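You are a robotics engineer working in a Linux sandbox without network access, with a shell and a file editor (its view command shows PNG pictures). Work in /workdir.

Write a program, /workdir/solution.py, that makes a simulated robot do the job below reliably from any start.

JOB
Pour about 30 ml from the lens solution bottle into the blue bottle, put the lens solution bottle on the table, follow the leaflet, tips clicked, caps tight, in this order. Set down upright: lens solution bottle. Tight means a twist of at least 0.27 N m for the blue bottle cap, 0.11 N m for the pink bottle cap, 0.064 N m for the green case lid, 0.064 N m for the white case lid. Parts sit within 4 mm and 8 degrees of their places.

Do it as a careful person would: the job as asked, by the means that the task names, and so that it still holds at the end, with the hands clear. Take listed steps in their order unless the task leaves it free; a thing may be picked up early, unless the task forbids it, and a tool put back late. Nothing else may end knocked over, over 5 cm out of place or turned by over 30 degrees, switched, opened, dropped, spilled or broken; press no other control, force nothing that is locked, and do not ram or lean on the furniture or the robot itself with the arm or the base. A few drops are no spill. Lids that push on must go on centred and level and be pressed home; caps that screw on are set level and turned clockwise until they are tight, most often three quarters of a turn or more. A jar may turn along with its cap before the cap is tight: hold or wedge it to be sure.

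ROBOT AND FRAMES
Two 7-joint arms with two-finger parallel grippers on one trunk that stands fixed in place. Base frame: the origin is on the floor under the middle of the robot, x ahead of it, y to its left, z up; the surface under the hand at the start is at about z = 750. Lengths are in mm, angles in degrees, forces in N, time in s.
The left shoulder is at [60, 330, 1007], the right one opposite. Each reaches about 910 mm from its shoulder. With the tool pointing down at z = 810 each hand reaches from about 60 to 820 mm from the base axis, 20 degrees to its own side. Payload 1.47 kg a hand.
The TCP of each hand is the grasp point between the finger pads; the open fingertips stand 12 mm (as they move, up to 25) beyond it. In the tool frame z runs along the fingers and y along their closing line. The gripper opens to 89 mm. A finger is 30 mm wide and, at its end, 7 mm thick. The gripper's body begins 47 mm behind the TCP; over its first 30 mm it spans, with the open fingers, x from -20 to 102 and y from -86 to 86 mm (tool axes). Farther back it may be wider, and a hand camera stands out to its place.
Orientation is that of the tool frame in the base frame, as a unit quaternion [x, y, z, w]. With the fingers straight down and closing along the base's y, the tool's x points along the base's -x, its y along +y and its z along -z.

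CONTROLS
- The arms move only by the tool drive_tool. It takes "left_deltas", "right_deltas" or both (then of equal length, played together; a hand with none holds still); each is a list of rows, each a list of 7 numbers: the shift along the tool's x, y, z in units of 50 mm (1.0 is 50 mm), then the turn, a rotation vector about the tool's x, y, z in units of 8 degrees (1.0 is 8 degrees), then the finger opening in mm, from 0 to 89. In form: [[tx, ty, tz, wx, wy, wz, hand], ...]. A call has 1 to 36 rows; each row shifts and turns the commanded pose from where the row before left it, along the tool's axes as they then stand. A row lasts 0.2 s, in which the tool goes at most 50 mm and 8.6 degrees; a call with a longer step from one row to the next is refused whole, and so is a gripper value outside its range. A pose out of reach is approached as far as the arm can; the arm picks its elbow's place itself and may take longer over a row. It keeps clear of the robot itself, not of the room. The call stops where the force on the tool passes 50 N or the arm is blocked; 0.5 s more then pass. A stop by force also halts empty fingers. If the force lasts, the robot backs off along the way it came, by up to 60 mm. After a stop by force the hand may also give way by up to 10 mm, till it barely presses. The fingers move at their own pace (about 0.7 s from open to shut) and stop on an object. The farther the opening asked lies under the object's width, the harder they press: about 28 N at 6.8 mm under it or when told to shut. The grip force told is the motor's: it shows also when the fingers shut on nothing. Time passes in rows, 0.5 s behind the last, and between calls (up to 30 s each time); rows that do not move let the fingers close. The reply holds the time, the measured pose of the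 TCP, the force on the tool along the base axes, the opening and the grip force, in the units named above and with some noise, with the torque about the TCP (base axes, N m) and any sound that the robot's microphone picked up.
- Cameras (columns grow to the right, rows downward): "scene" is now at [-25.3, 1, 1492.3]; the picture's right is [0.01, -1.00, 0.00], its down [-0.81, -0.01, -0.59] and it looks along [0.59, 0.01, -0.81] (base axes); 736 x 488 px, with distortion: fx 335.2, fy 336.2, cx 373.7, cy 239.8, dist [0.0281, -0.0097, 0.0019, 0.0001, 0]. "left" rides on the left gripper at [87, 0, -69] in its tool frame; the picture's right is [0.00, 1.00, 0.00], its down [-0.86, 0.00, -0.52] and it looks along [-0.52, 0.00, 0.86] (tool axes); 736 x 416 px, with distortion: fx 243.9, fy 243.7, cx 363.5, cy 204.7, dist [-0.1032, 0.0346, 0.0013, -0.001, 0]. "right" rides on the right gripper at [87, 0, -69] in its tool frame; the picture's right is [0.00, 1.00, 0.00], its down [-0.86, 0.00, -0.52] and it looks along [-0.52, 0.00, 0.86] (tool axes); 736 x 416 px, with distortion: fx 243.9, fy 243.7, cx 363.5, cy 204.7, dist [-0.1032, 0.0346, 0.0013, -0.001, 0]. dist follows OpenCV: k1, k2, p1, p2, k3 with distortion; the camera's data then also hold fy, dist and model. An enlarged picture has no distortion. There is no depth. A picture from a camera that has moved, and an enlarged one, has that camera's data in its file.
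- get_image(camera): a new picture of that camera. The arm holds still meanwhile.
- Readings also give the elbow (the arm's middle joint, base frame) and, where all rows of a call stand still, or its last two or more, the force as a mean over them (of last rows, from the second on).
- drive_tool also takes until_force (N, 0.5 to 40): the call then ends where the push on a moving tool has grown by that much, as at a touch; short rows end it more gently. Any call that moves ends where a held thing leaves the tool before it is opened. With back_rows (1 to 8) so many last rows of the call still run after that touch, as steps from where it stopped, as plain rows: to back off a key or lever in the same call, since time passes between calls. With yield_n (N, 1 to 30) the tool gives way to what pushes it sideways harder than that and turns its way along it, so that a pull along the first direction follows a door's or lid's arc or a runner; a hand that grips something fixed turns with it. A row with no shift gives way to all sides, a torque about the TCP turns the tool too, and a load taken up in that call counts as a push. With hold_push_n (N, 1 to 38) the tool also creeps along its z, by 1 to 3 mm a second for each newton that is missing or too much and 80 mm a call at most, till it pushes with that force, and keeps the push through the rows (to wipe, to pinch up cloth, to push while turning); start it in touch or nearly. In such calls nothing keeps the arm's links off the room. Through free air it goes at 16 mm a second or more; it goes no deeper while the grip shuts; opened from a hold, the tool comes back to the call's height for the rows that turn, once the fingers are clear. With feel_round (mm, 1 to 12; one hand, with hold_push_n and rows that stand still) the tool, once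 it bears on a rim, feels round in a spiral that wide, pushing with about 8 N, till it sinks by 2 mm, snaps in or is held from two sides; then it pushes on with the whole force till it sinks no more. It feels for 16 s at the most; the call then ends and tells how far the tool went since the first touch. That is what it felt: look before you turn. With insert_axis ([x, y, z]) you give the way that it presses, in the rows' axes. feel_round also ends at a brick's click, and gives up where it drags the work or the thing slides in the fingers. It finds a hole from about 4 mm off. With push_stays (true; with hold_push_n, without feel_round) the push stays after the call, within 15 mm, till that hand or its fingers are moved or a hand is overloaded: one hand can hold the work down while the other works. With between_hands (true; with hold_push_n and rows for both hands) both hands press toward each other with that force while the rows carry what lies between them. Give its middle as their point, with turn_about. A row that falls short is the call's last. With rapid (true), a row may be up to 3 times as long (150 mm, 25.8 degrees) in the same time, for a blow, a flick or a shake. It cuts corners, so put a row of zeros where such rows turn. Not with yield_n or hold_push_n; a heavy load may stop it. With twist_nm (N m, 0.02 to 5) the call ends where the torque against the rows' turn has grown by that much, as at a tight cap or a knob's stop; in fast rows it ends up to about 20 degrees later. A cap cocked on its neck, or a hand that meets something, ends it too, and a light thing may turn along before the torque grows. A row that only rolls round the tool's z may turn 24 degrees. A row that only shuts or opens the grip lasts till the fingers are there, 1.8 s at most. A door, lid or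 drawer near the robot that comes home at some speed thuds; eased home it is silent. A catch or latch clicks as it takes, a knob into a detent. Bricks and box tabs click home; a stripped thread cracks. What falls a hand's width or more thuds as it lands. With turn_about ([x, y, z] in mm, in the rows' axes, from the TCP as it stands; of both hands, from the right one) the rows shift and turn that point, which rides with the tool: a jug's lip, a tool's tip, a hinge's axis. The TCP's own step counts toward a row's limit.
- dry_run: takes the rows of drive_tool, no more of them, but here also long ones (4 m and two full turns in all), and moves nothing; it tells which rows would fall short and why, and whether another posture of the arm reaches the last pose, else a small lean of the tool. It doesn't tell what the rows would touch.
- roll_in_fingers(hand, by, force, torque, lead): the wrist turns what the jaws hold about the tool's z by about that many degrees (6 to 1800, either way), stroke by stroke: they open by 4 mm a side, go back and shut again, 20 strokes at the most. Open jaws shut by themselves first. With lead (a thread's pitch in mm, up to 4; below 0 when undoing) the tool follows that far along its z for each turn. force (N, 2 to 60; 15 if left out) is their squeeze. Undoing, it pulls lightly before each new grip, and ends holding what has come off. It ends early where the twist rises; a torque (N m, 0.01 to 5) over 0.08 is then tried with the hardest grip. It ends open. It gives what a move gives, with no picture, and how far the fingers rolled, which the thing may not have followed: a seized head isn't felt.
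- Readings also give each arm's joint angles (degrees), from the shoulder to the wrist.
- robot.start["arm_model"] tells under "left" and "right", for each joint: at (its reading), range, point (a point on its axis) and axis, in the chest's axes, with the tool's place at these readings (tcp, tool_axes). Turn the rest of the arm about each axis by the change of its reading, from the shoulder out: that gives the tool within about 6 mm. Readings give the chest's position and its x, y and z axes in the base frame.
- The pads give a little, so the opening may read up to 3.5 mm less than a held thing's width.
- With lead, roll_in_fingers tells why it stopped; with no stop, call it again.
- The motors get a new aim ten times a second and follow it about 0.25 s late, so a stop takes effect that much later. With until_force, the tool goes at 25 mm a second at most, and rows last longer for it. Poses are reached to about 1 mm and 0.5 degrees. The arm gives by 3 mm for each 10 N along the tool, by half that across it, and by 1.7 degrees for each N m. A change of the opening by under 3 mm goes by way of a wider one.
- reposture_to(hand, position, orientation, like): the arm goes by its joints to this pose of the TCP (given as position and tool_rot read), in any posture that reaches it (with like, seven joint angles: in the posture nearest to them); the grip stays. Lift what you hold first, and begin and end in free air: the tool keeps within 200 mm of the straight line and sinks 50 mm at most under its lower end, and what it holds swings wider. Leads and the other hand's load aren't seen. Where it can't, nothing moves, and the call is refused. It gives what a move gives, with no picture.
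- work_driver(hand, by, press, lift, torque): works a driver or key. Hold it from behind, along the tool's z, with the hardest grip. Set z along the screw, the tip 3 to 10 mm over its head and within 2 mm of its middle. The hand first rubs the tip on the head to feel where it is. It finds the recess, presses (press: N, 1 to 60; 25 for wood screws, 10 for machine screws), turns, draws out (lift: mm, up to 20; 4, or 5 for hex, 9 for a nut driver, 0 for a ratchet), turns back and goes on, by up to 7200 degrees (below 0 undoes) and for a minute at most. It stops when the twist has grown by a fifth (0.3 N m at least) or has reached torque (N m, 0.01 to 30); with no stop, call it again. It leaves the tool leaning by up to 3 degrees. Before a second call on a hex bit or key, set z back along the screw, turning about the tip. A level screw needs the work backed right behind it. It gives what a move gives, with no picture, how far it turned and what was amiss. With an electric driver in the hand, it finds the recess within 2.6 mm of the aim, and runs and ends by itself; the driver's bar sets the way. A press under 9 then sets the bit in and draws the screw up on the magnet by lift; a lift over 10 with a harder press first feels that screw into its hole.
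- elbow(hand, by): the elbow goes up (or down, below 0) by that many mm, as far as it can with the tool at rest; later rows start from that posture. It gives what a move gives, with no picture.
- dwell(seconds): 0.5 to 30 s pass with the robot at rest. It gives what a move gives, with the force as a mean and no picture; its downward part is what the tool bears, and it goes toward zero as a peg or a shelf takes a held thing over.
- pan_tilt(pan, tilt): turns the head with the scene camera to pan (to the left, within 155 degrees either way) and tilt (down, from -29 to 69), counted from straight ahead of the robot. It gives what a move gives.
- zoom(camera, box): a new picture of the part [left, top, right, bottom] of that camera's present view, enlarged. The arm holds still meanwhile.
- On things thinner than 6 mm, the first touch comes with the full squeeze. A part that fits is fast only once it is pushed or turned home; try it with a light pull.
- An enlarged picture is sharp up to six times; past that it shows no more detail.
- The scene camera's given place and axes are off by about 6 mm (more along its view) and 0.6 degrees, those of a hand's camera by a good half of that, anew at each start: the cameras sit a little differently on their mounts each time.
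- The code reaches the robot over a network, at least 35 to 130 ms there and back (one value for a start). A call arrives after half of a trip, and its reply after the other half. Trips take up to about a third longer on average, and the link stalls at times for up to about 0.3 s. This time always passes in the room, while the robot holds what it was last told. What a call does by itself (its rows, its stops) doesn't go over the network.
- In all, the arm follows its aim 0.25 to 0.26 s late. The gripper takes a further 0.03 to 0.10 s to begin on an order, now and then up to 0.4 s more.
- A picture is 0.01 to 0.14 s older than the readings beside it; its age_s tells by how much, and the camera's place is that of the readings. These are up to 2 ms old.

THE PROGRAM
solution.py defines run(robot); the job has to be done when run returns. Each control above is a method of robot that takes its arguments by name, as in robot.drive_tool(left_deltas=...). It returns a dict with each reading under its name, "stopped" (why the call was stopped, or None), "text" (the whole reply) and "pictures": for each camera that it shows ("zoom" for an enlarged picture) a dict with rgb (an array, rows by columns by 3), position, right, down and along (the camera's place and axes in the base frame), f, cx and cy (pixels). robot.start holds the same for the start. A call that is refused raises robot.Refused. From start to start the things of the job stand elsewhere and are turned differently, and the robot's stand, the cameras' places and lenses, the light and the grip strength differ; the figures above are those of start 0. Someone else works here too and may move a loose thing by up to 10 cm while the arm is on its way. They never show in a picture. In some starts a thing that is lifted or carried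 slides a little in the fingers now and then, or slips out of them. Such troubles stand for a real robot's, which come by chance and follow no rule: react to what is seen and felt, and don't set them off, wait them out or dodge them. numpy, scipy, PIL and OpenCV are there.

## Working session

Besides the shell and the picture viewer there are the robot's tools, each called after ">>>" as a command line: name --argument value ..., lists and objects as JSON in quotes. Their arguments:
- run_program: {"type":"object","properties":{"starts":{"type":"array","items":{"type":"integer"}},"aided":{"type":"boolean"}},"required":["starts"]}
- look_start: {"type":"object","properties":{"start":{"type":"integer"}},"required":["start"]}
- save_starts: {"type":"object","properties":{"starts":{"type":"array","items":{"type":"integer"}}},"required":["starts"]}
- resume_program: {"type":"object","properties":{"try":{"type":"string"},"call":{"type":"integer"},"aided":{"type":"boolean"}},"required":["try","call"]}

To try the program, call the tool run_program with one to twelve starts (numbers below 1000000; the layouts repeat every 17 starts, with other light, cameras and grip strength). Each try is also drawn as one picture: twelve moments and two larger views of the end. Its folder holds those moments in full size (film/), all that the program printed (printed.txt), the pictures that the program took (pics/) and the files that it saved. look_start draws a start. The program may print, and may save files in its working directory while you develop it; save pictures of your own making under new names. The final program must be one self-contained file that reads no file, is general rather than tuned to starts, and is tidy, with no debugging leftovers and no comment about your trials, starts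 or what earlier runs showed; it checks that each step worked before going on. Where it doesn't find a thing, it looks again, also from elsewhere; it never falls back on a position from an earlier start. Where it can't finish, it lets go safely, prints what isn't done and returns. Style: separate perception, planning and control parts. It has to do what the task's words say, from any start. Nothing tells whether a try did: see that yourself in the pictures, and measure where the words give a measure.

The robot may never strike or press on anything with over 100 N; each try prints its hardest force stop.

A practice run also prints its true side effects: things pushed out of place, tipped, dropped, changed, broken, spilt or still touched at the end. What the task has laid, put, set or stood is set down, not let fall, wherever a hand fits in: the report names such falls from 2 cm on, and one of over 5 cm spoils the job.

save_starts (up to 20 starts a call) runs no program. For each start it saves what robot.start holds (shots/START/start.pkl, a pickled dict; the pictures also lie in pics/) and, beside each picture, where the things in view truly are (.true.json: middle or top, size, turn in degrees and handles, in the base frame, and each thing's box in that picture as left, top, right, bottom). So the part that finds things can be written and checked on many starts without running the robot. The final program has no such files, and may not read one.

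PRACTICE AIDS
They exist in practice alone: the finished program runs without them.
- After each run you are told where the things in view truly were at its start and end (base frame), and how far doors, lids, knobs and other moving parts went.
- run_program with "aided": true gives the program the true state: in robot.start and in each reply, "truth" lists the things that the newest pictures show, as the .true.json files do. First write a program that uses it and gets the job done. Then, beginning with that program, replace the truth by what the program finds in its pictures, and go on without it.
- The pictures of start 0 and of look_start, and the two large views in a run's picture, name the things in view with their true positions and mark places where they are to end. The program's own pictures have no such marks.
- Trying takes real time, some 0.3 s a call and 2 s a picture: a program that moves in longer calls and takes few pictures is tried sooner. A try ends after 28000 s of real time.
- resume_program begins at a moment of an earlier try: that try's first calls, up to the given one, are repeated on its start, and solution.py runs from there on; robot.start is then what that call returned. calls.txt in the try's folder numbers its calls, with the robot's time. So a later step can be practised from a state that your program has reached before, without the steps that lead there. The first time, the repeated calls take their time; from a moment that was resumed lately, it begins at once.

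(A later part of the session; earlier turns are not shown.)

```bash
cd /workdir; ls; cat dev/lib1.py; cat dev/kin.py; cat dev/ortho.py; cat dev/mont.py
```

```text
dev
pics
runs
shots
show_truth.py
solution.py
start0
POUR (run 012): left hand side grasp, camera ON TOP: Rg=Rz(az)@Ry(-(90-20))@DOWN@Rz(180), 72 above table; tip about closing axis; right cam watches at el 25. weight 2.95N, onset ~79deg, ~12ml/deg; slow flow dribbles back ~10mm along the neck. Level visible in blue bottle.
dry_run reply text: 'every row is in reach' | 'left hand would fall short: ...'. drive: '<hand> hand out of reach' in text.
import numpy as np, cv2, pickle, time
from scipy.spatial.transform import Rotation as Rot
np.set_printoptions(precision=2,suppress=True,linewidth=200)
def Rz(d): return Rot.from_euler('z',d,degrees=True).as_matrix()
def Ry(d): return Rot.from_euler('y',d,degrees=True).as_matrix()
def Rx(d): return Rot.from_euler('x',d,degrees=True).as_matrix()
DOWN=np.array([[-1,0,0],[0,1,0],[0,0,-1.]])
CAMP=np.array([87,0,-69.])
Z=np.array([0,0,1.])
def tipz(w): return 55*np.cos(np.arcsin((w/2-9)/55))-29.9
SKIP=('time','left_','right_','chest','head','left joints','right joints')
def notes(rep): return [l.replace('the commanded pose','cp').replace('the force on the tool changed by as much as was asked','until').replace("now lies on the row's line, as far along as the tool got",'online') for l in rep['text'].split('\n') if not l.startswith(SKIP)]
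class Arm:
    def __init__(s,robot,name):
        s.r=robot;s.n=name;s.take(robot.start); s.w=89 if s.width>85 else s.width; s.sync()
    def sync(s): s.cp=s.p.copy();s.cR=s.R.copy()
    def take(s,rep):
        s.rep=rep;s.width=rep[s.n+'_width']
        s.p=np.array(rep[s.n+'_position'],float); s.R=Rot.from_quat(rep[s.n+'_tool_rot']).as_matrix()
    def show(s,tag):
        r=s.rep
        print(tag,'t',r['time'],'p',s.p,'dcmd',s.p-s.cp,Rot.from_matrix(s.R@s.cR.T).as_rotvec(degrees=True),'F',r.get(s.n+'_mean force',r[s.n+'_wrist_force']),'M',r[s.n+'_moment'],'w',s.width,r[s.n+'_grip_force'],'q7',r[s.n+'_joint angles'][6],notes(r))
    def rows(s,p,R,w,step=40,turn=7.5):
        p=np.array(p,float)
        rv=Rot.from_matrix(s.cR.T@R).as_rotvec(degrees=True)
        n=max(1,int(np.ceil(max(np.linalg.norm(p-s.cp)/step,np.linalg.norm(rv)/turn))))
        out=[];Rc=s.cR
        for i in range(n):
            out.append([float(v) for v in list(Rc.T@(p-s.cp)/n/50)+list(rv/n/8)+[w]])
            Rc=Rc@Rot.from_rotvec(rv/n,degrees=True).as_matrix()
        s.cp=p;s.cR=R
        return out
    def drive(s,rows,**kw):
        for i in range(0,len(rows),36):
            rep=s.r.drive_tool(**{s.n+'_deltas':rows[i:i+36]},**kw)
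            s.take(rep)
            if rep['stopped'] or 'out of reach' in rep['text']: s.sync();break
        if kw.get('hold_push_n') is None and np.linalg.norm(s.p-s.cp)>3.5 and np.linalg.norm(rep[s.n+'_wrist_force'])<3: print('resync',s.p-s.cp);s.sync()
        return rep
    def go(s,p,R=None,w=None,step=40,turn=7.5,still=0,**kw):
        if R is None:R=s.cR
        if w is not None:s.w=w
        return s.drive(s.rows(p,R,s.w,step,turn)+[[0]*6+[s.w]]*still,**kw)
    def by(s,d,**kw): return s.go(s.cp+np.array(d,float),**kw)
    def grip(s,w,n=2):
        s.w=w;return s.drive([[0]*6+[float(w)]]*n)
    def still(s,n,**kw): return s.drive([[0]*6+[float(s.w)]]*n,**kw)
    def cam(s):
        return dict(position=s.p+s.R@CAMP,right=s.R@[0,1,0],down=s.R@[-.856,0,-.517],along=s.R@[-.517,0,.856],f=243.9,cx=363.5,cy=204.7,dist=[-0.1032,0.0346,0.0013,-0.001,0])
    def look(s,P,d,el,az,**kw):
        a=np.array([np.cos(np.radians(el))*np.cos(np.radians(az)),np.cos(np.radians(el))*np.sin(np.radians(az)),-np.sin(np.radians(el))])
        Rr=Rz(az)@Ry(-(90-el-31.13))@DOWN
        return s.go(np.array(P)-a*d-Rr@CAMP,Rr,**kw)
    def zoom(s,P,half,name):
        return zoom(s.r,s.n,s.cam(),P,half,name,(736,416),dict(tcp=s.p,R=s.R))
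def zoom(robot,cam,pic,P,half,name,size=(736,488),extra={}):
    u=proj(pic,P);h=half*pic['f']/((np.array(P)-pic['position'])@pic['along'])
    b=np.clip([u[0]-h*1.3,u[1]-h,u[0]+h*1.3,u[1]+h],0,size*2)
    rep=robot.zoom(camera=cam,box=[float(v) for v in b])
    save({**rep['pictures']['zoom'],**extra},name);return rep
def save(pic,name):
    cv2.imwrite(name+'.png',pic['rgb'][:,:,::-1]); pickle.dump(pic,open(name+'.pkl','wb'))
def proj(pic,P):
    d=np.array(P,float)-pic['position']
    x=np.array([[d@pic['right'],d@pic['down'],d@pic['along']]])
    K=np.array([[pic['f'],0,pic['cx']],[0,pic.get('fy',pic['f']),pic['cy']],[0,0,1]])
    return cv2.projectPoints(x,np.zeros(3),np.zeros(3),K,np.array(pic.get('dist',[0]*5),float))[0][0,0]
def truth(rep,*names):
    T={t['name']:t for t in rep['truth']}
    for n in names:
        if n in T: print('   TRUTH',*[v for k,v in T[n].items() if k not in('box','size')])
        else: print('   TRUTH no',n)
    return T
import numpy as np,pickle
from scipy.spatial.transform import Rotation as Rot
d0=pickle.load(open('/workdir/shots/0/start.pkl','rb'))
def Rz(d): return Rot.from_euler('z',d,degrees=True).as_matrix()
def Ry(d): return Rot.from_euler('y',d,degrees=True).as_matrix()
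def Rx(d): return Rot.from_euler('x',d,degrees=True).as_matrix()
DOWN=np.array([[-1,0,0],[0,1,0],[0,0,-1.]])
class Kin:
    def __init__(s,m):
        s.q0=np.array(m['at']);s.P=np.array(m['point'])+[0,0,1007];s.A=np.array(m['axis']);s.A/=np.linalg.norm(s.A,axis=1)[:,None]
        s.t=np.array(m['tcp'])+[0,0,1007];s.R=np.array(m['tool_axes']).T;s.rng=np.array(m['range'])
    def fk(s,q):
        R=np.eye(3);t=np.zeros(3);Ps=[];As=[]
        Rs=Rot.from_rotvec(s.A*np.radians(np.array(q)-s.q0)[:,None]).as_matrix()
        for i in range(7):
            Ps.append(R@s.P[i]+t);As.append(R@s.A[i])
            t=t+R@(s.P[i]-Rs[i]@s.P[i]);R=R@Rs[i]
        return R@s.t+t,R@s.R,np.array(Ps),np.array(As)
K={h:Kin(d0['arm_model'][h]) for h in('left','right')}
if __name__=='__main__':
    np.set_printoptions(precision=2,suppress=True)
    for h in K:
        print(h,*K[h].fk(np.zeros(7)),sep='\n')
    print(K['right'].fk([169.6, -107.1, -11.1, 109.0, -82.6, 155.5, -175.4])[0],[427.2, -186.6, 1087.4])
    print(K['left'].fk([50.2, -9.4, -20.6, 129.0, -3.8, 59.8, -148.3])[0],[427.0, 129.8, 952.2])
    for s in range(17):
        d=pickle.load(open(f'/workdir/shots/{s}/start.pkl','rb'))
        print(s,*[K[h].fk(d[h+'_joint angles'])[0]-d[h+'_position'] for h in K],d['left_joint angles'],d['right_joint angles'])
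import numpy as np,cv2,pickle
def projp(pic,P):
    d=np.asarray(P,float)-pic['position']
    x=d@pic['right'];y=d@pic['down'];z=d@pic['along']
    x=x/z;y=y/z
    if 'dist' in pic:
        k1,k2,p1,p2,k3=pic['dist'];r2=x*x+y*y;g=1+k1*r2+k2*r2*r2+k3*r2**3
        x,y=x*g+2*p1*x*y+p2*(r2+2*x*x),y*g+p1*(r2+2*y*y)+2*p2*x*y
    return np.stack([x*pic['f']+pic['cx'],y*pic.get('fy',pic['f'])+pic['cy']],-1)
def ortho(pic,O,U,V,ur,vr,s,grid=10,gamma=1):
    """plane through O; U to the right, V up."""
    us=np.arange(ur[0],ur[1],1/s);vs=np.arange(vr[1],vr[0],-1/s)
    P=np.array(O,float)+us[None,:,None]*np.array(U,float)+vs[:,None,None]*np.array(V,float)
    uv=projp(pic,P).astype(np.float32)
    im=cv2.remap(np.ascontiguousarray(pic['rgb'][:,:,::-1]),uv[...,0],uv[...,1],cv2.INTER_CUBIC)
    if gamma!=1: im=(255*(im/255.)**gamma).astype(np.uint8)
    if grid:
        ov=im.copy()
        for u in range(int(np.ceil(ur[0]/grid))*grid,int(ur[1]),grid):
            x=int(round((u-ur[0])*s));cv2.line(ov,(x,0),(x,im.shape[0]),(0,255,255) if u==0 else (255,255,0),1)
        for v in range(int(np.ceil(vr[0]/grid))*grid,int(vr[1]),grid):
            y=int(round((vr[1]-v)*s));cv2.line(ov,(0,y),(im.shape[1],y),(0,255,255) if v==0 else (255,255,0),1)
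        im=cv2.addWeighted(im,.7,ov,.3,0)
        g2=grid*2
        for u in range(int(np.ceil(ur[0]/g2))*g2,int(ur[1]),g2): cv2.putText(im,str(u),(int((u-ur[0])*s),12),0,.4,(0,0,255),1)
        for v in range(int(np.ceil(vr[0]/g2))*g2,int(vr[1]),g2): cv2.putText(im,str(v),(0,int((vr[1]-v)*s)),0,.4,(0,0,255),1)
    return im
def load(f): return pickle.load(open(f,'rb'))
def tile(ims,cols,out='/workdir/pics/t.png'):
    h=max(i.shape[0] for i in ims);w=max(i.shape[1] for i in ims)
    W=np.zeros((h*((len(ims)+cols-1)//cols),w*cols,3),np.uint8)
    for k,i in enumerate(ims): W[(k//cols)*h:(k//cols)*h+i.shape[0],(k%cols)*w:(k%cols)*w+i.shape[1]]=i
    cv2.imwrite(out,W)
import sys
from PIL import Image
# usage: mont.py cols scale rot files...
cols=int(sys.argv[1]);sc=float(sys.argv[2]);rot=int(sys.argv[3]);fs=sys.argv[4:]
ims=[Image.open(f).convert('RGB').rotate(rot) for f in fs]
ims=[i.resize((int(i.width*sc),int(i.height*sc)),Image.LANCZOS) for i in ims]
w=max(i.width for i in ims);h=max(i.height for i in ims)
W=Image.new('RGB',(w*cols,h*((len(ims)+cols-1)//cols)))
for k,i in enumerate(ims): W.paste(i,((k%cols)*w,(k//cols)*h))
W.save('/workdir/pics/t.png')
```

```bash
cd /workdir; cat show_truth.py; python3 show_truth.py | head -120; ls runs; ls runs/014_start6 runs/009_start6
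```

```text
import json,pickle,numpy as np
names=['lens solution bottle','blue bottle','pink bottle','travel caddy','twin case','blue dropper tip','pink dropper tip','blue bottle cap','pink bottle cap','green case lid','white case lid','cream work board']
others=set()
for s in range(17):
    T={}
    for c in ['scene','left','right']:
        for t in json.load(open(f'shots/{s}/pics/000_{c}.true.json'))['things']:
            T[t['name']]=t
    print(s,' '.join(('%s(%d,%d%s)'%(''.join(w[0] for w in n.split()),*T[n]['centre'][:2],(',%d'%T[n]['yaw'] if n in('travel caddy','twin case','cream work board') else '')) if n in T else '-') for n in names))
    for k in T:
        if k not in names and k!='table': print('    ',T[k])
0 lsb(443,334) bb(518,91) pb(376,-293) tc(528,-57,166) tc(556,-181,-163) bdt(268,41) pdt(509,-278) bbc(377,160) pbc(450,-203) gcl(278,-46) wcl(418,-409) -
1 lsb(431,258) bb(397,-56) pb(318,31) tc(382,-191,47) tc(557,-108,-14) bdt(285,139) pdt(443,-312) bbc(480,2) pbc(264,-352) gcl(556,-19) wcl(527,-242) cwb(416,-172,-93)
2 lsb(447,423) bb(367,107) pb(443,-317) tc(383,-11,97) tc(526,-16,-19) bdt(522,-73) pdt(296,-254) bbc(520,150) pbc(368,-167) gcl(342,243) wcl(545,46) cwb(411,-23,-92)
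3 lsb(408,343) bb(417,-125) pb(300,-69) tc(549,-150,91) tc(524,197,-84) bdt(423,246) pdt(443,0) bbc(461,191) pbc(373,-250) gcl(577,-29) wcl(499,71) -
4 lsb(367,255) bb(365,-92) pb(416,-226) tc(543,-29,-93) tc(504,-285,67) bdt(554,-148) pdt(457,-357) bbc(435,130) pbc(291,-157) gcl(392,-148) wcl(257,-61) cwb(418,-164,-91)
5 lsb(488,308) bb(366,-18) pb(618,-169) tc(459,-80,85) tc(571,181,160) bdt(463,62) pdt(352,-371) bbc(535,89) pbc(562,-224) gcl(474,165) wcl(431,-270) cwb(476,-89,-93)
6 lsb(385,372) bb(511,87) pb(496,-308) tc(317,-65,-118) tc(479,17,34) bdt(285,215) pdt(505,-194) bbc(515,146) pbc(332,-276) gcl(332,249) wcl(424,-104) cwb(415,-55,-89)
     {'name': 'lens solution bottle flip lid', 'centre': [523.0, 446.0, 771.0], 'moves': 'turns', 'axis': [0.84, 0.55, 0.0], 'pivot': [531.0, 434.0, 768.0], 'now': -0.0, 'shut_open': [0.0, 150.0], 'box': [602, 185, 619, 197]}
     {'name': 'lens solution bottle cap', 'centre': [523.0, 445.0, 759.0], 'size': [28.0, 28.0, 18.0], 'yaw': -72.0, 'tilt': 0, 'foot_top_z': [750.0, 767.0], 'box': [595, 181, 614, 194]}
     {'name': 'leaflet', 'centre': [715.0, -70.0, 883.0], 'size': [420.0, 193.0, 265.0], 'yaw': -94.0, 'tilt': 0, 'foot_top_z': [750.0, 1015.0], 'box': [235, 219, 489, 389]}
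7 lsb(445,311) bb(441,19) pb(260,-314) tc(368,-164,23) tc(555,-127,-86) bdt(268,18) pdt(363,-399) bbc(337,81) pbc(395,-322) gcl(339,-294) wcl(531,-269) cwb(412,-171,-88)
8 lsb(384,340) bb(279,136) pb(286,61) tc(337,-72,15) tc(529,210,132) bdt(556,91) pdt(477,-236) bbc(283,233) pbc(267,-216) gcl(499,78) wcl(339,-362) cwb(429,-62,-92)
     {'name': 'lens solution bottle flip lid', 'centre': [584.0, 355.0, 771.0], 'moves': 'turns', 'axis': [0.98, 0.17, 0.0], 'pivot': [586.0, 341.0, 768.0], 'now': -0.0, 'shut_open': [0.0, 150.0], 'box': [542, 196, 555, 207]}
     {'name': 'lens solution bottle cap', 'centre': [584.0, 355.0, 759.0], 'size': [28.0, 28.0, 18.0], 'yaw': -95.0, 'tilt': 0, 'foot_top_z': [750.0, 767.0], 'box': [538, 193, 551, 204]}
9 lsb(443,310) bb(421,6) pb(342,108) tc(366,-95,-92) tc(532,-89,127) bdt(512,-16) pdt(294,-271) bbc(269,-13) pbc(528,-247) gcl(345,204) wcl(466,-160) cwb(421,-97,-92)
10 lsb(498,467) bb(330,-29) pb(318,73) tc(419,-11,-90) tc(538,181,-45) bdt(274,206) pdt(345,-280) bbc(530,75) pbc(622,42) gcl(577,-117) wcl(480,-249) cwb(474,-11,-90)
11 lsb(523,463) bb(607,362) pb(657,90) tc(444,57,161) tc(625,189,127) bdt(398,156) pdt(606,-204) bbc(533,330) pbc(373,-184) gcl(604,-124) wcl(563,75) -
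12 lsb(534,370) bb(593,122) pb(537,-342) tc(426,-85,-130) tc(615,-66,-21) bdt(648,33) pdt(633,-299) bbc(557,191) pbc(611,-155) gcl(401,117) wcl(464,-310) -
13 lsb(409,348) bb(576,-11) pb(438,4) tc(360,-129,-177) tc(523,-207,-169) bdt(291,199) pdt(383,-288) bbc(420,218) pbc(461,-349) gcl(324,-2) wcl(523,48) cwb(426,-97,-90)
     {'name': 'lens solution bottle flip lid', 'centre': [569.0, 339.0, 771.0], 'moves': 'turns', 'axis': [0.98, 0.22, 0.0], 'pivot': [573.0, 325.0, 768.0], 'now': -0.0, 'shut_open': [0.0, 150.0], 'box': [574, 213, 589, 225]}
     {'name': 'lens solution bottle cap', 'centre': [570.0, 339.0, 759.0], 'size': [28.0, 28.0, 18.0], 'yaw': -92.0, 'tilt': 0, 'foot_top_z': [750.0, 767.0], 'box': [569, 209, 584, 222]}
14 lsb(398,319) bb(263,9) pb(253,-177) tc(353,-125,-91) tc(519,-135,-173) bdt(504,59) pdt(318,-241) bbc(536,6) pbc(295,-317) gcl(505,-306) wcl(446,-122) cwb(408,-126,-91)
     {'name': 'lens solution bottle flip lid', 'centre': [592.0, 318.0, 771.0], 'moves': 'turns', 'axis': [0.99, 0.17, 0.0], 'pivot': [595.0, 304.0, 768.0], 'now': -0.0, 'shut_open': [0.0, 150.0], 'box': [551, 209, 564, 218]}
15 lsb(442,316) bb(332,-196) pb(571,-245) tc(380,-67,-16) tc(595,25,-105) bdt(335,44) pdt(524,-85) bbc(585,-143) pbc(318,-288) gcl(319,136) wcl(425,-230) cwb(477,-93,-92)
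16 lsb(449,402) bb(318,138) pb(459,85) tc(283,-45,-88) tc(548,-172,-2) bdt(496,216) pdt(354,-332) bbc(529,-61) pbc(536,53) gcl(444,167) wcl(377,128) cwb(419,-40,-93)
002_start6
003_start6
004_start6
005_start6
006_start6
007_start6
009_start6
010_start6
011_start6
012_start6
013_start6
014_start6
runs/009_start6:
b_above.pkl
b_above.png
b_done.pkl
b_done.png
b_down.pkl
b_down.png
b_felt.pkl
b_felt.png
c_above.pkl
c_above.png
c_down.pkl
c_down.png
c_roll0.pkl
c_roll0.png
c_roll1.pkl
c_roll1.png
c_roll2.pkl
c_roll2.png
calls.txt
film.png
printed.txt
solution.py
t_above.pkl
t_above.png
t_done.pkl
t_done.png
t_down.pkl
t_down.png
t_push10.pkl
t_push10.png
t_push20.pkl
t_push20.png
t_push30.pkl
t_push30.png

runs/014_start6:
calls.txt
end.pkl
end.png
film
film.png
p00.pkl
p00.png
p01.pkl
p01.png
p02.pkl
p02.png
p03.pkl
p03.png
pics
printed.txt
solution.py
```

View /workdir/start0/pics/000_scene.png

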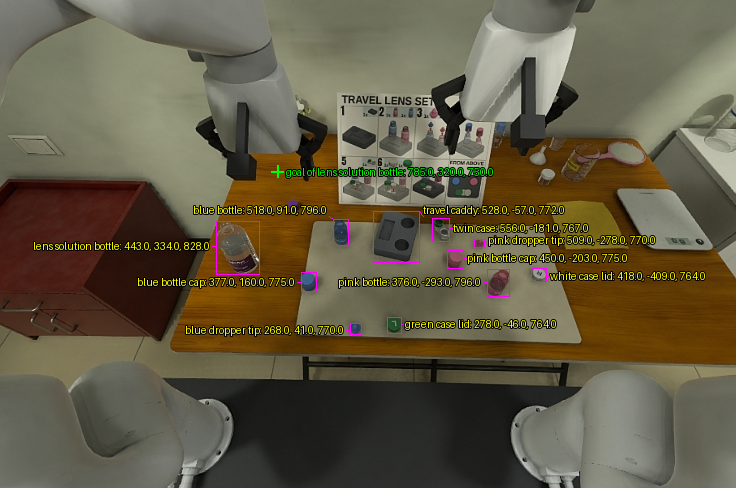

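View /workdir/runs/014_start6/film.png

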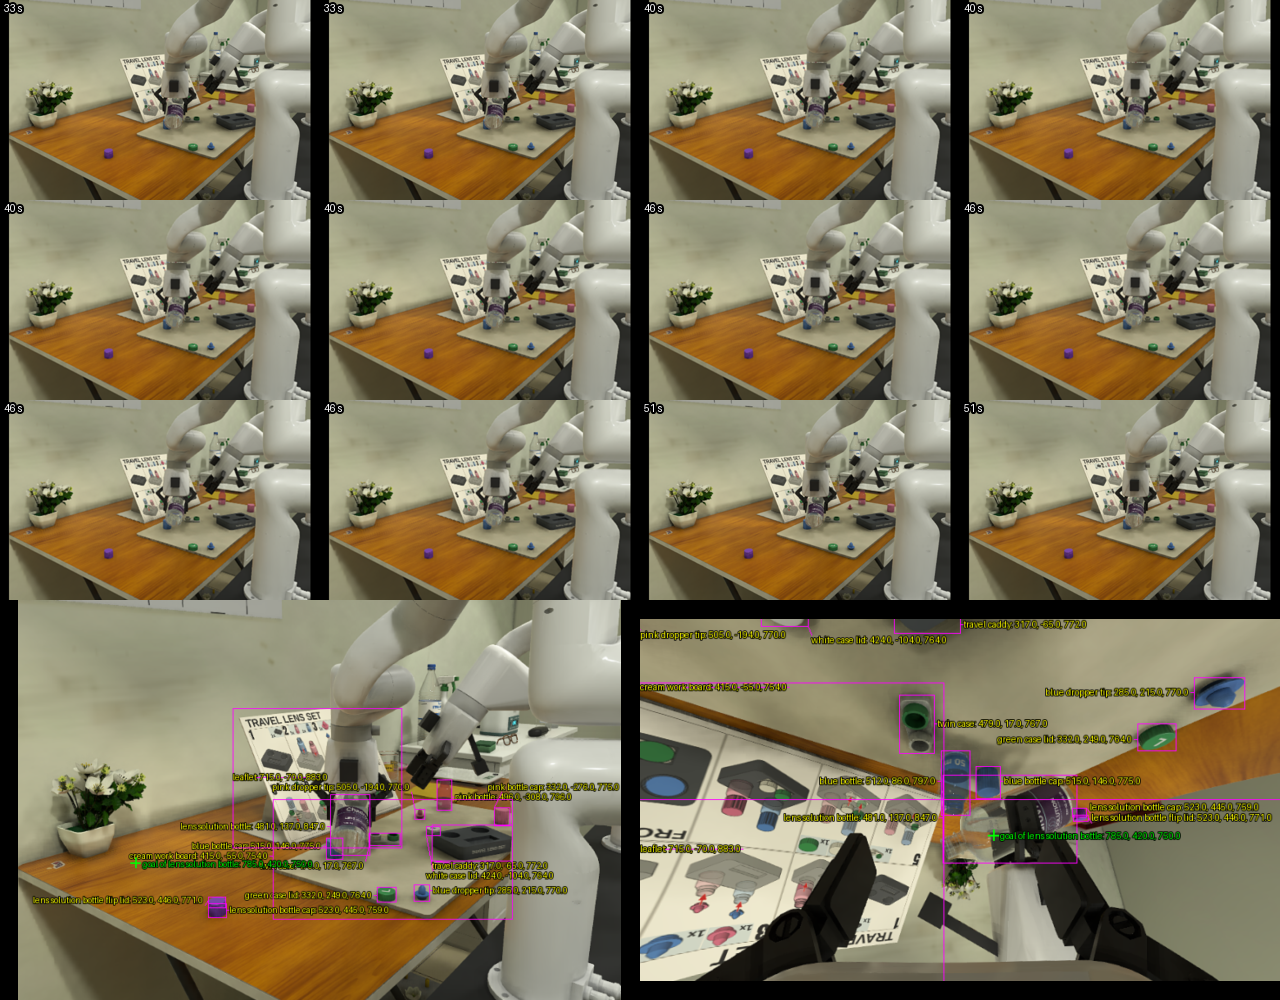

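```bash
cd /workdir; cat runs/009_start6/calls.txt | cut -c1-200; cat runs/009_start6/solution.py | sed -n '70,200p'; cat runs/009_start6/printed.txt | cut -c1-250 | tail -60
```

```text
1 1.6 s drive_tool
2 4.5 s drive_tool
3 6.7 s drive_tool
4 8.8 s drive_tool
5 10.4 s drive_tool
6 12.4 s drive_tool
7 13.2 s drive_tool
8 13.2 s zoom
9 15.0 s drive_tool
10 15.0 s zoom
11 16.2 s drive_tool
12 22.3 s drive_tool
13 22.3 s zoom
14 23.7 s drive_tool
15 24.9 s drive_tool
16 24.9 s zoom
17 26.7 s drive_tool
18 27.9 s drive_tool
19 29.2 s drive_tool
20 30.4 s drive_tool
21 32.2 s drive_tool
22 33.0 s drive_tool
23 33.0 s zoom
24 35.5 s drive_tool
25 35.5 s zoom
26 37.3 s drive_tool
27 37.4 s zoom
28 39.2 s drive_tool
29 39.2 s zoom
30 41.0 s drive_tool
31 41.0 s zoom
32 43.2 s drive_tool
33 44.1 s drive_tool
34 44.4 s zoom
35 46.1 s drive_tool
36 47.5 s drive_tool
37 49.2 s drive_tool
38 50.5 s drive_tool
39 52.8 s drive_tool
40 53.5 s drive_tool
41 53.6 s zoom
42 54.8 s drive_tool
43 54.8 s zoom
44 63.7 s roll_in_fingers
45 63.7 s zoom
46 81.0 s roll_in_fingers
47 81.1 s zoom
48 98.2 s roll_in_fingers
49 98.4 s zoom
        if n in T: print('   TRUTH',{k:v for k,v in T[n].items() if k not in('box','size')})
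        else: print('   TRUTH no',n)
    return T
def run(robot):
    L=Arm(robot,'left');A=Arm(robot,'right')
    T=truth(robot.start,'pink bottle','travel caddy')
    L.go([300,400,1150])
    C=np.array(T['travel caddy']['centre']);Rc=Rz(T['travel caddy']['yaw'])
    well=C+Rc@[38,22,0]
    def xy(n,z): return np.array([*T[n]['centre'][:2],z])
    def W(z): return np.array([*well[:2],z])
    # bottle
    A.go(xy('pink bottle',900),DOWN,w=55)
    A.go(xy('pink bottle',758+34+tipz(36)));A.show('at bottle')
    A.grip(0);A.show('gripped')
    A.by([0,0,60],still=3);A.show('lifted')
    A.go(W(758+34+tipz(36)+60));A.by([0,0,-28]);A.show('above')
    truth(A.zoom(W(790),40,'b_above'),'pink bottle')
    A.by([0,0,-35],step=2,until_force=5);A.show('down')
    truth(A.zoom(W(790),40,'b_down'),'pink bottle','travel caddy')
    A.still(3);A.show('still')
    A.still(5,hold_push_n=8,feel_round=4);A.show('felt');A.sync()
    truth(A.zoom(W(790),40,'b_felt'),'pink bottle','travel caddy')
    A.grip(55);A.show('open');A.sync()
    A.by([0,0,90]);A.show('up')
    T2=truth(A.zoom(W(800),60,'b_done'),'pink bottle','travel caddy')
    top=T2['pink bottle']['foot_top_z'][1];well=np.array(T2['pink bottle']['centre'])
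    # tip
    A.go(xy('pink dropper tip',900),w=30)
    A.go(xy('pink dropper tip',758+14+tipz(30)))
    A.grip(0);A.show('tip gripped')
    A.go(xy('pink dropper tip',top+14+tipz(12)+20))
    A.go(W(top+14+tipz(12)+20));A.by([0,0,-17]);A.show('above')
    truth(A.zoom(W(top),25,'t_above'),'pink dropper tip')
    A.by([0,0,-15],step=1,until_force=4);A.show('down')
    truth(A.zoom(W(top),25,'t_down'),'pink dropper tip','pink bottle')
    for f in (10,20,30):
        A.still(6,hold_push_n=f);A.show('push%d'%f);A.sync()
        truth(A.zoom(W(top),25,'t_push%d'%f),'pink dropper tip','pink bottle')
    A.grip(30);A.sync();A.by([0,0,50]);A.show('up')
    truth(A.zoom(W(top),30,'t_done'),'pink dropper tip','pink bottle')
    # cap
    A.go(xy('pink bottle cap',920),w=55)
    A.go(xy('pink bottle cap',758+12+tipz(32)))
    A.grip(0);A.show('cap gripped')
    A.go(xy('pink bottle cap',top+12+tipz(32)+30))
    A.go(W(top+12+tipz(32)+30));A.by([0,0,-27]);A.show('above')
    truth(A.zoom(W(top),35,'c_above'),'pink bottle cap')
    A.by([0,0,-25],step=1,until_force=4);A.show('down')
    truth(A.zoom(W(top),35,'c_down'),'pink bottle cap','pink bottle')
    for k in range(3):
        rep=robot.roll_in_fingers(hand='right',by=180,force=15,torque=0.15,lead=3);A.take(rep);A.show('roll');A.sync()
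        truth(A.zoom(W(top),35,'c_roll%d'%k),'pink bottle cap','pink bottle','travel caddy')
   TRUTH {'name': 'pink bottle', 'centre': [496.0, -308.0, 796.0], 'yaw': -132.0, 'tilt': 0, 'foot_top_z': [758.0, 834.0]}
   TRUTH {'name': 'travel caddy', 'centre': [317.0, -65.0, 772.0], 'yaw': -118.0, 'tilt': 0, 'foot_top_z': [758.0, 786.0]}
at bottle t 6.7 p [ 495.  -309.1  817. ] dcmd [-1.   -1.1   0.64] [0. 0. 0.] F [0.2, -0.3, -0.1] M [-0.01, -0.02, -0.04] w 54.9 0.1 q7 -157.7 []
gripped t 8.8 p [ 494.9 -308.8  817.1] dcmd [-1.1  -0.8   0.74] [-0.23 -0.11  0.  ] F [-0.2, -0.13, 0.39] M [-0.08, -0.02, 0.0] w 34.8 28.6 q7 -157.5 []
lifted t 10.4 p [ 496.9 -309.3  875.8] dcmd [ 0.9  -1.3  -0.56] [0. 0. 0.] F [-0.4, 0.31, 0.15] M [0.01, 0.0, 0.0] w 34.8 28.6 q7 -162.3 []
above t 13.2 p [ 317.7 -110.6  850.7] dcmd [-0.88 -1.72  2.34] [0. 0. 0.] F [0.4, 0.6, -0.3] M [-0.02, -0.01, -0.03] w 34.8 28.0 q7 -123.4 []
   TRUTH {'name': 'pink bottle', 'centre': [319.0, -111.0, 830.0], 'yaw': -133.0, 'tilt': 0, 'foot_top_z': [792.0, 868.0]}
STOP t 15.0 p [ 318.7 -109.3  841.4] dcmd [ 0.12 -0.42 28.04] [0. 0. 0.] F [0.2, -0.8, 0.6] M [-0.02, 0.02, -0.01] w 34.8 28.3 q7 -124.3 ["stopped in row 6 (right hand): the force on the tool changed by as much as was asked; the commanded pose now li
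down t 15.0 p [ 318.7 -109.3  841.4] dcmd [0. 0. 0.] [0. 0. 0.] F [0.2, -0.8, 0.6] M [-0.02, 0.02, -0.01] w 34.8 28.3 q7 -124.3 ["stopped in row 6 (right hand): the force on the tool changed by as much as was asked; the commanded pose now lies on the
   TRUTH {'name': 'pink bottle', 'centre': [320.0, -109.0, 820.0], 'yaw': -133.0, 'tilt': 0, 'foot_top_z': [782.0, 859.0]}
   TRUTH {'name': 'travel caddy', 'centre': [317.0, -65.0, 772.0], 'yaw': -118.0, 'tilt': 0, 'foot_top_z': [758.0, 786.0]}
still t 16.2 p [ 318.8 -109.3  841.5] dcmd [0.1 0.  0.1] [0. 0. 0.] F [-0.33, -0.01, -0.02] M [-0.01, 0.01, -0.01] w 34.8 28.2 q7 -124.3 []
STOP t 22.3 p [ 317.9 -112.1  821.1] dcmd [ -0.8  -2.8 -20.3] [-0.23  0.    0.11] F [-1.99, -0.96, 5.91] M [0.0, -0.04, 0.01] w 34.8 28.1 q7 -126.3 ['the right tool went since the first touch: [-0.6, -3.4, -19.9]', 'stopped in row 5 (right hand): it 
felt t 22.3 p [ 317.9 -112.1  821.1] dcmd [0. 0. 0.] [0. 0. 0.] F [-1.99, -0.96, 5.91] M [0.0, -0.04, 0.01] w 34.8 28.1 q7 -126.3 ['the right tool went since the first touch: [-0.6, -3.4, -19.9]', 'stopped in row 5 (right hand): it sank and bears aga
   TRUTH {'name': 'pink bottle', 'centre': [319.0, -112.0, 800.0], 'yaw': -132.0, 'tilt': 0, 'foot_top_z': [762.0, 838.0]}
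   TRUTH {'name': 'travel caddy', 'centre': [317.0, -68.0, 772.0], 'yaw': -118.0, 'tilt': 0, 'foot_top_z': [758.0, 786.0]}
open t 23.7 p [ 317.9 -112.1  821.1] dcmd [0. 0. 0.] [-0.    0.11 -0.  ] F [0.22, 0.18, 0.05] M [0.02, 0.01, 0.01] w 55.2 0.1 q7 -126.3 []
up t 24.9 p [ 317.6 -113.6  911.2] dcmd [-0.3 -1.5  0.1] [ 0.11 -0.23 -0.11] F [0.6, 0.5, -0.6] M [-0.03, -0.02, -0.01] w 55.2 0.0 q7 -122.2 []
   TRUTH {'name': 'pink bottle', 'centre': [319.0, -112.0, 800.0], 'yaw': -133.0, 'tilt': 0, 'foot_top_z': [762.0, 838.0]}
   TRUTH {'name': 'travel caddy', 'centre': [317.0, -68.0, 772.0], 'yaw': -118.0, 'tilt': 0, 'foot_top_z': [758.0, 786.0]}
tip gripped t 29.2 p [ 503.6 -196.6  797.9] dcmd [-1.4  -2.6   1.13] [-0.11 -0.    0.  ] F [0.34, 0.11, 0.12] M [-0.03, -0.03, 0.01] w 11.9 27.7 q7 -175.2 []
above t 33.0 p [ 318.3 -111.1  879.8] dcmd [-0.7   0.9  -0.22] [-0.11 -0.    0.  ] F [0.1, -0.2, -0.7] M [0.02, 0.0, -0.01] w 11.9 28.1 q7 -131.7 []
   TRUTH {'name': 'pink dropper tip', 'centre': [319.0, -111.0, 853.0], 'yaw': 8.0, 'tilt': 12, 'foot_top_z': [838.0, 868.0]}
STOP t 35.5 p [ 319.3 -111.5  874.4] dcmd [0.3  0.5  9.38] [-0.11 -0.    0.  ] F [0.4, 0.5, -0.5] M [-0.03, 0.05, 0.0] w 11.9 27.7 q7 -132.0 ["stopped in row 9 (right hand): the force on the tool changed by as much as was asked; the commanded pose no
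down t 35.5 p [ 319.3 -111.5  874.4] dcmd [0. 0. 0.] [0. 0. 0.] F [0.4, 0.5, -0.5] M [-0.03, 0.05, 0.0] w 11.9 27.7 q7 -132.0 ["stopped in row 9 (right hand): the force on the tool changed by as much as was asked; the commanded pose now lies on the r
   TRUTH {'name': 'pink dropper tip', 'centre': [320.0, -111.0, 848.0], 'yaw': 8.0, 'tilt': 12, 'foot_top_z': [833.0, 863.0]}
   TRUTH {'name': 'pink bottle', 'centre': [320.0, -111.0, 800.0], 'yaw': -133.0, 'tilt': 2, 'foot_top_z': [762.0, 839.0]}
push10 t 37.3 p [ 320.3 -110.5  869.5] dcmd [ 1.   1.  -4.9] [ 0.11 -0.11  0.  ] F [-1.36, -0.85, 7.43] M [-0.09, 0.09, -0.03] w 11.5 28.1 q7 -132.2 ['heard: snap']
   TRUTH {'name': 'pink dropper tip', 'centre': [321.0, -111.0, 843.0], 'yaw': 8.0, 'tilt': 1, 'foot_top_z': [831.0, 855.0]}
   TRUTH {'name': 'pink bottle', 'centre': [320.0, -110.0, 800.0], 'yaw': -133.0, 'tilt': 1, 'foot_top_z': [761.0, 838.0]}
push20 t 39.2 p [ 321.4 -109.5  869.2] dcmd [ 1.1  1.  -0.3] [ 0.34 -0.23  0.  ] F [-4.01, -1.56, 18.68] M [-0.08, 0.09, 0.0] w 11.5 28.0 q7 -132.3 []
   TRUTH {'name': 'pink dropper tip', 'centre': [322.0, -110.0, 843.0], 'yaw': 8.0, 'tilt': 2, 'foot_top_z': [830.0, 855.0]}
   TRUTH {'name': 'pink bottle', 'centre': [321.0, -110.0, 800.0], 'yaw': -133.0, 'tilt': 2, 'foot_top_z': [761.0, 839.0]}
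push30 t 41.0 p [ 323.1 -108.6  866. ] dcmd [ 1.7  0.9 -3.2] [ 0.12 -0.23 -0.11] F [-4.47, -3.36, 27.1] M [-0.17, 0.13, 0.02] w 12.2 27.6 q7 -132.5 []
   TRUTH {'name': 'pink dropper tip', 'centre': [323.0, -109.0, 843.0], 'yaw': 9.0, 'tilt': 3, 'foot_top_z': [830.0, 856.0]}
   TRUTH {'name': 'pink bottle', 'centre': [321.0, -110.0, 800.0], 'yaw': -133.0, 'tilt': 3, 'foot_top_z': [761.0, 839.0]}
up t 44.1 p [ 318.  -111.3  900.6] dcmd [ -4.7  -2.4 -15.8] [-0.23  0.34 -0.  ] F [0.6, 0.1, 0.7] M [0.01, -0.01, 0.01] w 30.1 0.1 q7 -131.4 []
   TRUTH {'name': 'pink dropper tip', 'centre': [319.0, -111.0, 843.0], 'yaw': 9.0, 'tilt': 0, 'foot_top_z': [831.0, 855.0]}
   TRUTH {'name': 'pink bottle', 'centre': [319.0, -111.0, 800.0], 'yaw': -132.0, 'tilt': 0, 'foot_top_z': [762.0, 838.0]}
cap gripped t 49.2 p [ 327.8 -280.   782.7] dcmd [ -4.2   -4.   -11.95] [-0.12  0.34  0.23] F [-2.29, -0.18, 9.47] M [-0.02, 0.16, -0.04] w 31.9 27.9 q7 -150.1 []
above t 53.5 p [ 315.5 -116.4  864.9] dcmd [ -3.5   -4.4  -12.75] [-0.    0.23  0.23] F [-0.2, -0.2, 3.0] M [0.06, 0.01, 0.01] w 31.9 27.4 q7 -131.9 []
   TRUTH {'name': 'pink bottle cap', 'centre': [320.0, -116.0, 858.0], 'yaw': -1.0, 'tilt': 0, 'foot_top_z': [840.0, 875.0]}
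STOP t 54.8 p [ 316.2 -115.4  864.9] dcmd [-2.8  -3.4  12.25] [0.23 0.23 0.23] F [-0.9, -0.8, 2.1] M [0.03, 0.04, 0.0] w 31.9 27.9 q7 -132.1 ["stopped in row 3 (right hand): the force on the tool changed by as much as was asked; the commanded pose no
down t 54.8 p [ 316.2 -115.4  864.9] dcmd [0. 0. 0.] [0. 0. 0.] F [-0.9, -0.8, 2.1] M [0.03, 0.04, 0.0] w 31.9 27.9 q7 -132.1 ["stopped in row 3 (right hand): the force on the tool changed by as much as was asked; the commanded pose now lies on the r
   TRUTH {'name': 'pink bottle cap', 'centre': [320.0, -115.0, 858.0], 'yaw': -1.0, 'tilt': 0, 'foot_top_z': [840.0, 875.0]}
   TRUTH {'name': 'pink bottle', 'centre': [320.0, -110.0, 800.0], 'yaw': -132.0, 'tilt': 1, 'foot_top_z': [762.0, 839.0]}
roll t 63.7 p [ 315.8 -114.4  865.4] dcmd [-0.4  1.   0.5] [ -0.18  -0.18 179.89] F [-0.08, 0.13, 0.27] M [0.01, -0.01, 0.01] w 47.9 0.0 q7 36.0 ['fingers rolled: 180.0', 'strokes: 2']
   TRUTH {'name': 'pink bottle cap', 'centre': [310.0, -112.0, 849.0], 'yaw': -165.0, 'tilt': 34, 'foot_top_z': [824.0, 873.0]}
   TRUTH {'name': 'pink bottle', 'centre': [320.0, -111.0, 800.0], 'yaw': 141.0, 'tilt': 0, 'foot_top_z': [762.0, 838.0]}
   TRUTH {'name': 'travel caddy', 'centre': [317.0, -67.0, 772.0], 'yaw': -118.0, 'tilt': 0, 'foot_top_z': [758.0, 786.0]}
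roll t 81.0 p [ 317.6 -113.8  865.9] dcmd [1.8 0.6 0.5] [-0.11  0.34 -0.23] F [0.1, 0.25, -0.05] M [0.01, -0.01, -0.01] w 49.2 0.0 q7 31.2 ['fingers rolled: 180.0', 'strokes: 3']
   TRUTH {'name': 'pink bottle cap', 'centre': [313.0, -114.0, 847.0], 'yaw': 60.0, 'tilt': 21, 'foot_top_z': [823.0, 871.0]}
   TRUTH {'name': 'pink bottle', 'centre': [318.0, -114.0, 800.0], 'yaw': 10.0, 'tilt': 0, 'foot_top_z': [762.0, 838.0]}
   TRUTH {'name': 'travel caddy', 'centre': [317.0, -71.0, 772.0], 'yaw': -119.0, 'tilt': 0, 'foot_top_z': [758.0, 786.0]}
roll t 98.2 p [ 317.2 -114.2  865.4] dcmd [-0.4 -0.4 -0.5] [ 0.11 -0.11  0.11] F [0.27, 0.04, -0.02] M [-0.01, 0.0, 0.0] w 48.7 0.1 q7 31.1 ['fingers rolled: 180.0', 'strokes: 3']
   TRUTH {'name': 'pink bottle cap', 'centre': [318.0, -115.0, 846.0], 'yaw': -70.0, 'tilt': 0, 'foot_top_z': [829.0, 863.0]}
   TRUTH {'name': 'pink bottle', 'centre': [318.0, -115.0, 800.0], 'yaw': -133.0, 'tilt': 0, 'foot_top_z': [762.0, 838.0]}
   TRUTH {'name': 'travel caddy', 'centre': [317.0, -71.0, 772.0], 'yaw': -119.0, 'tilt': 0, 'foot_top_z': [758.0, 786.0]}
```

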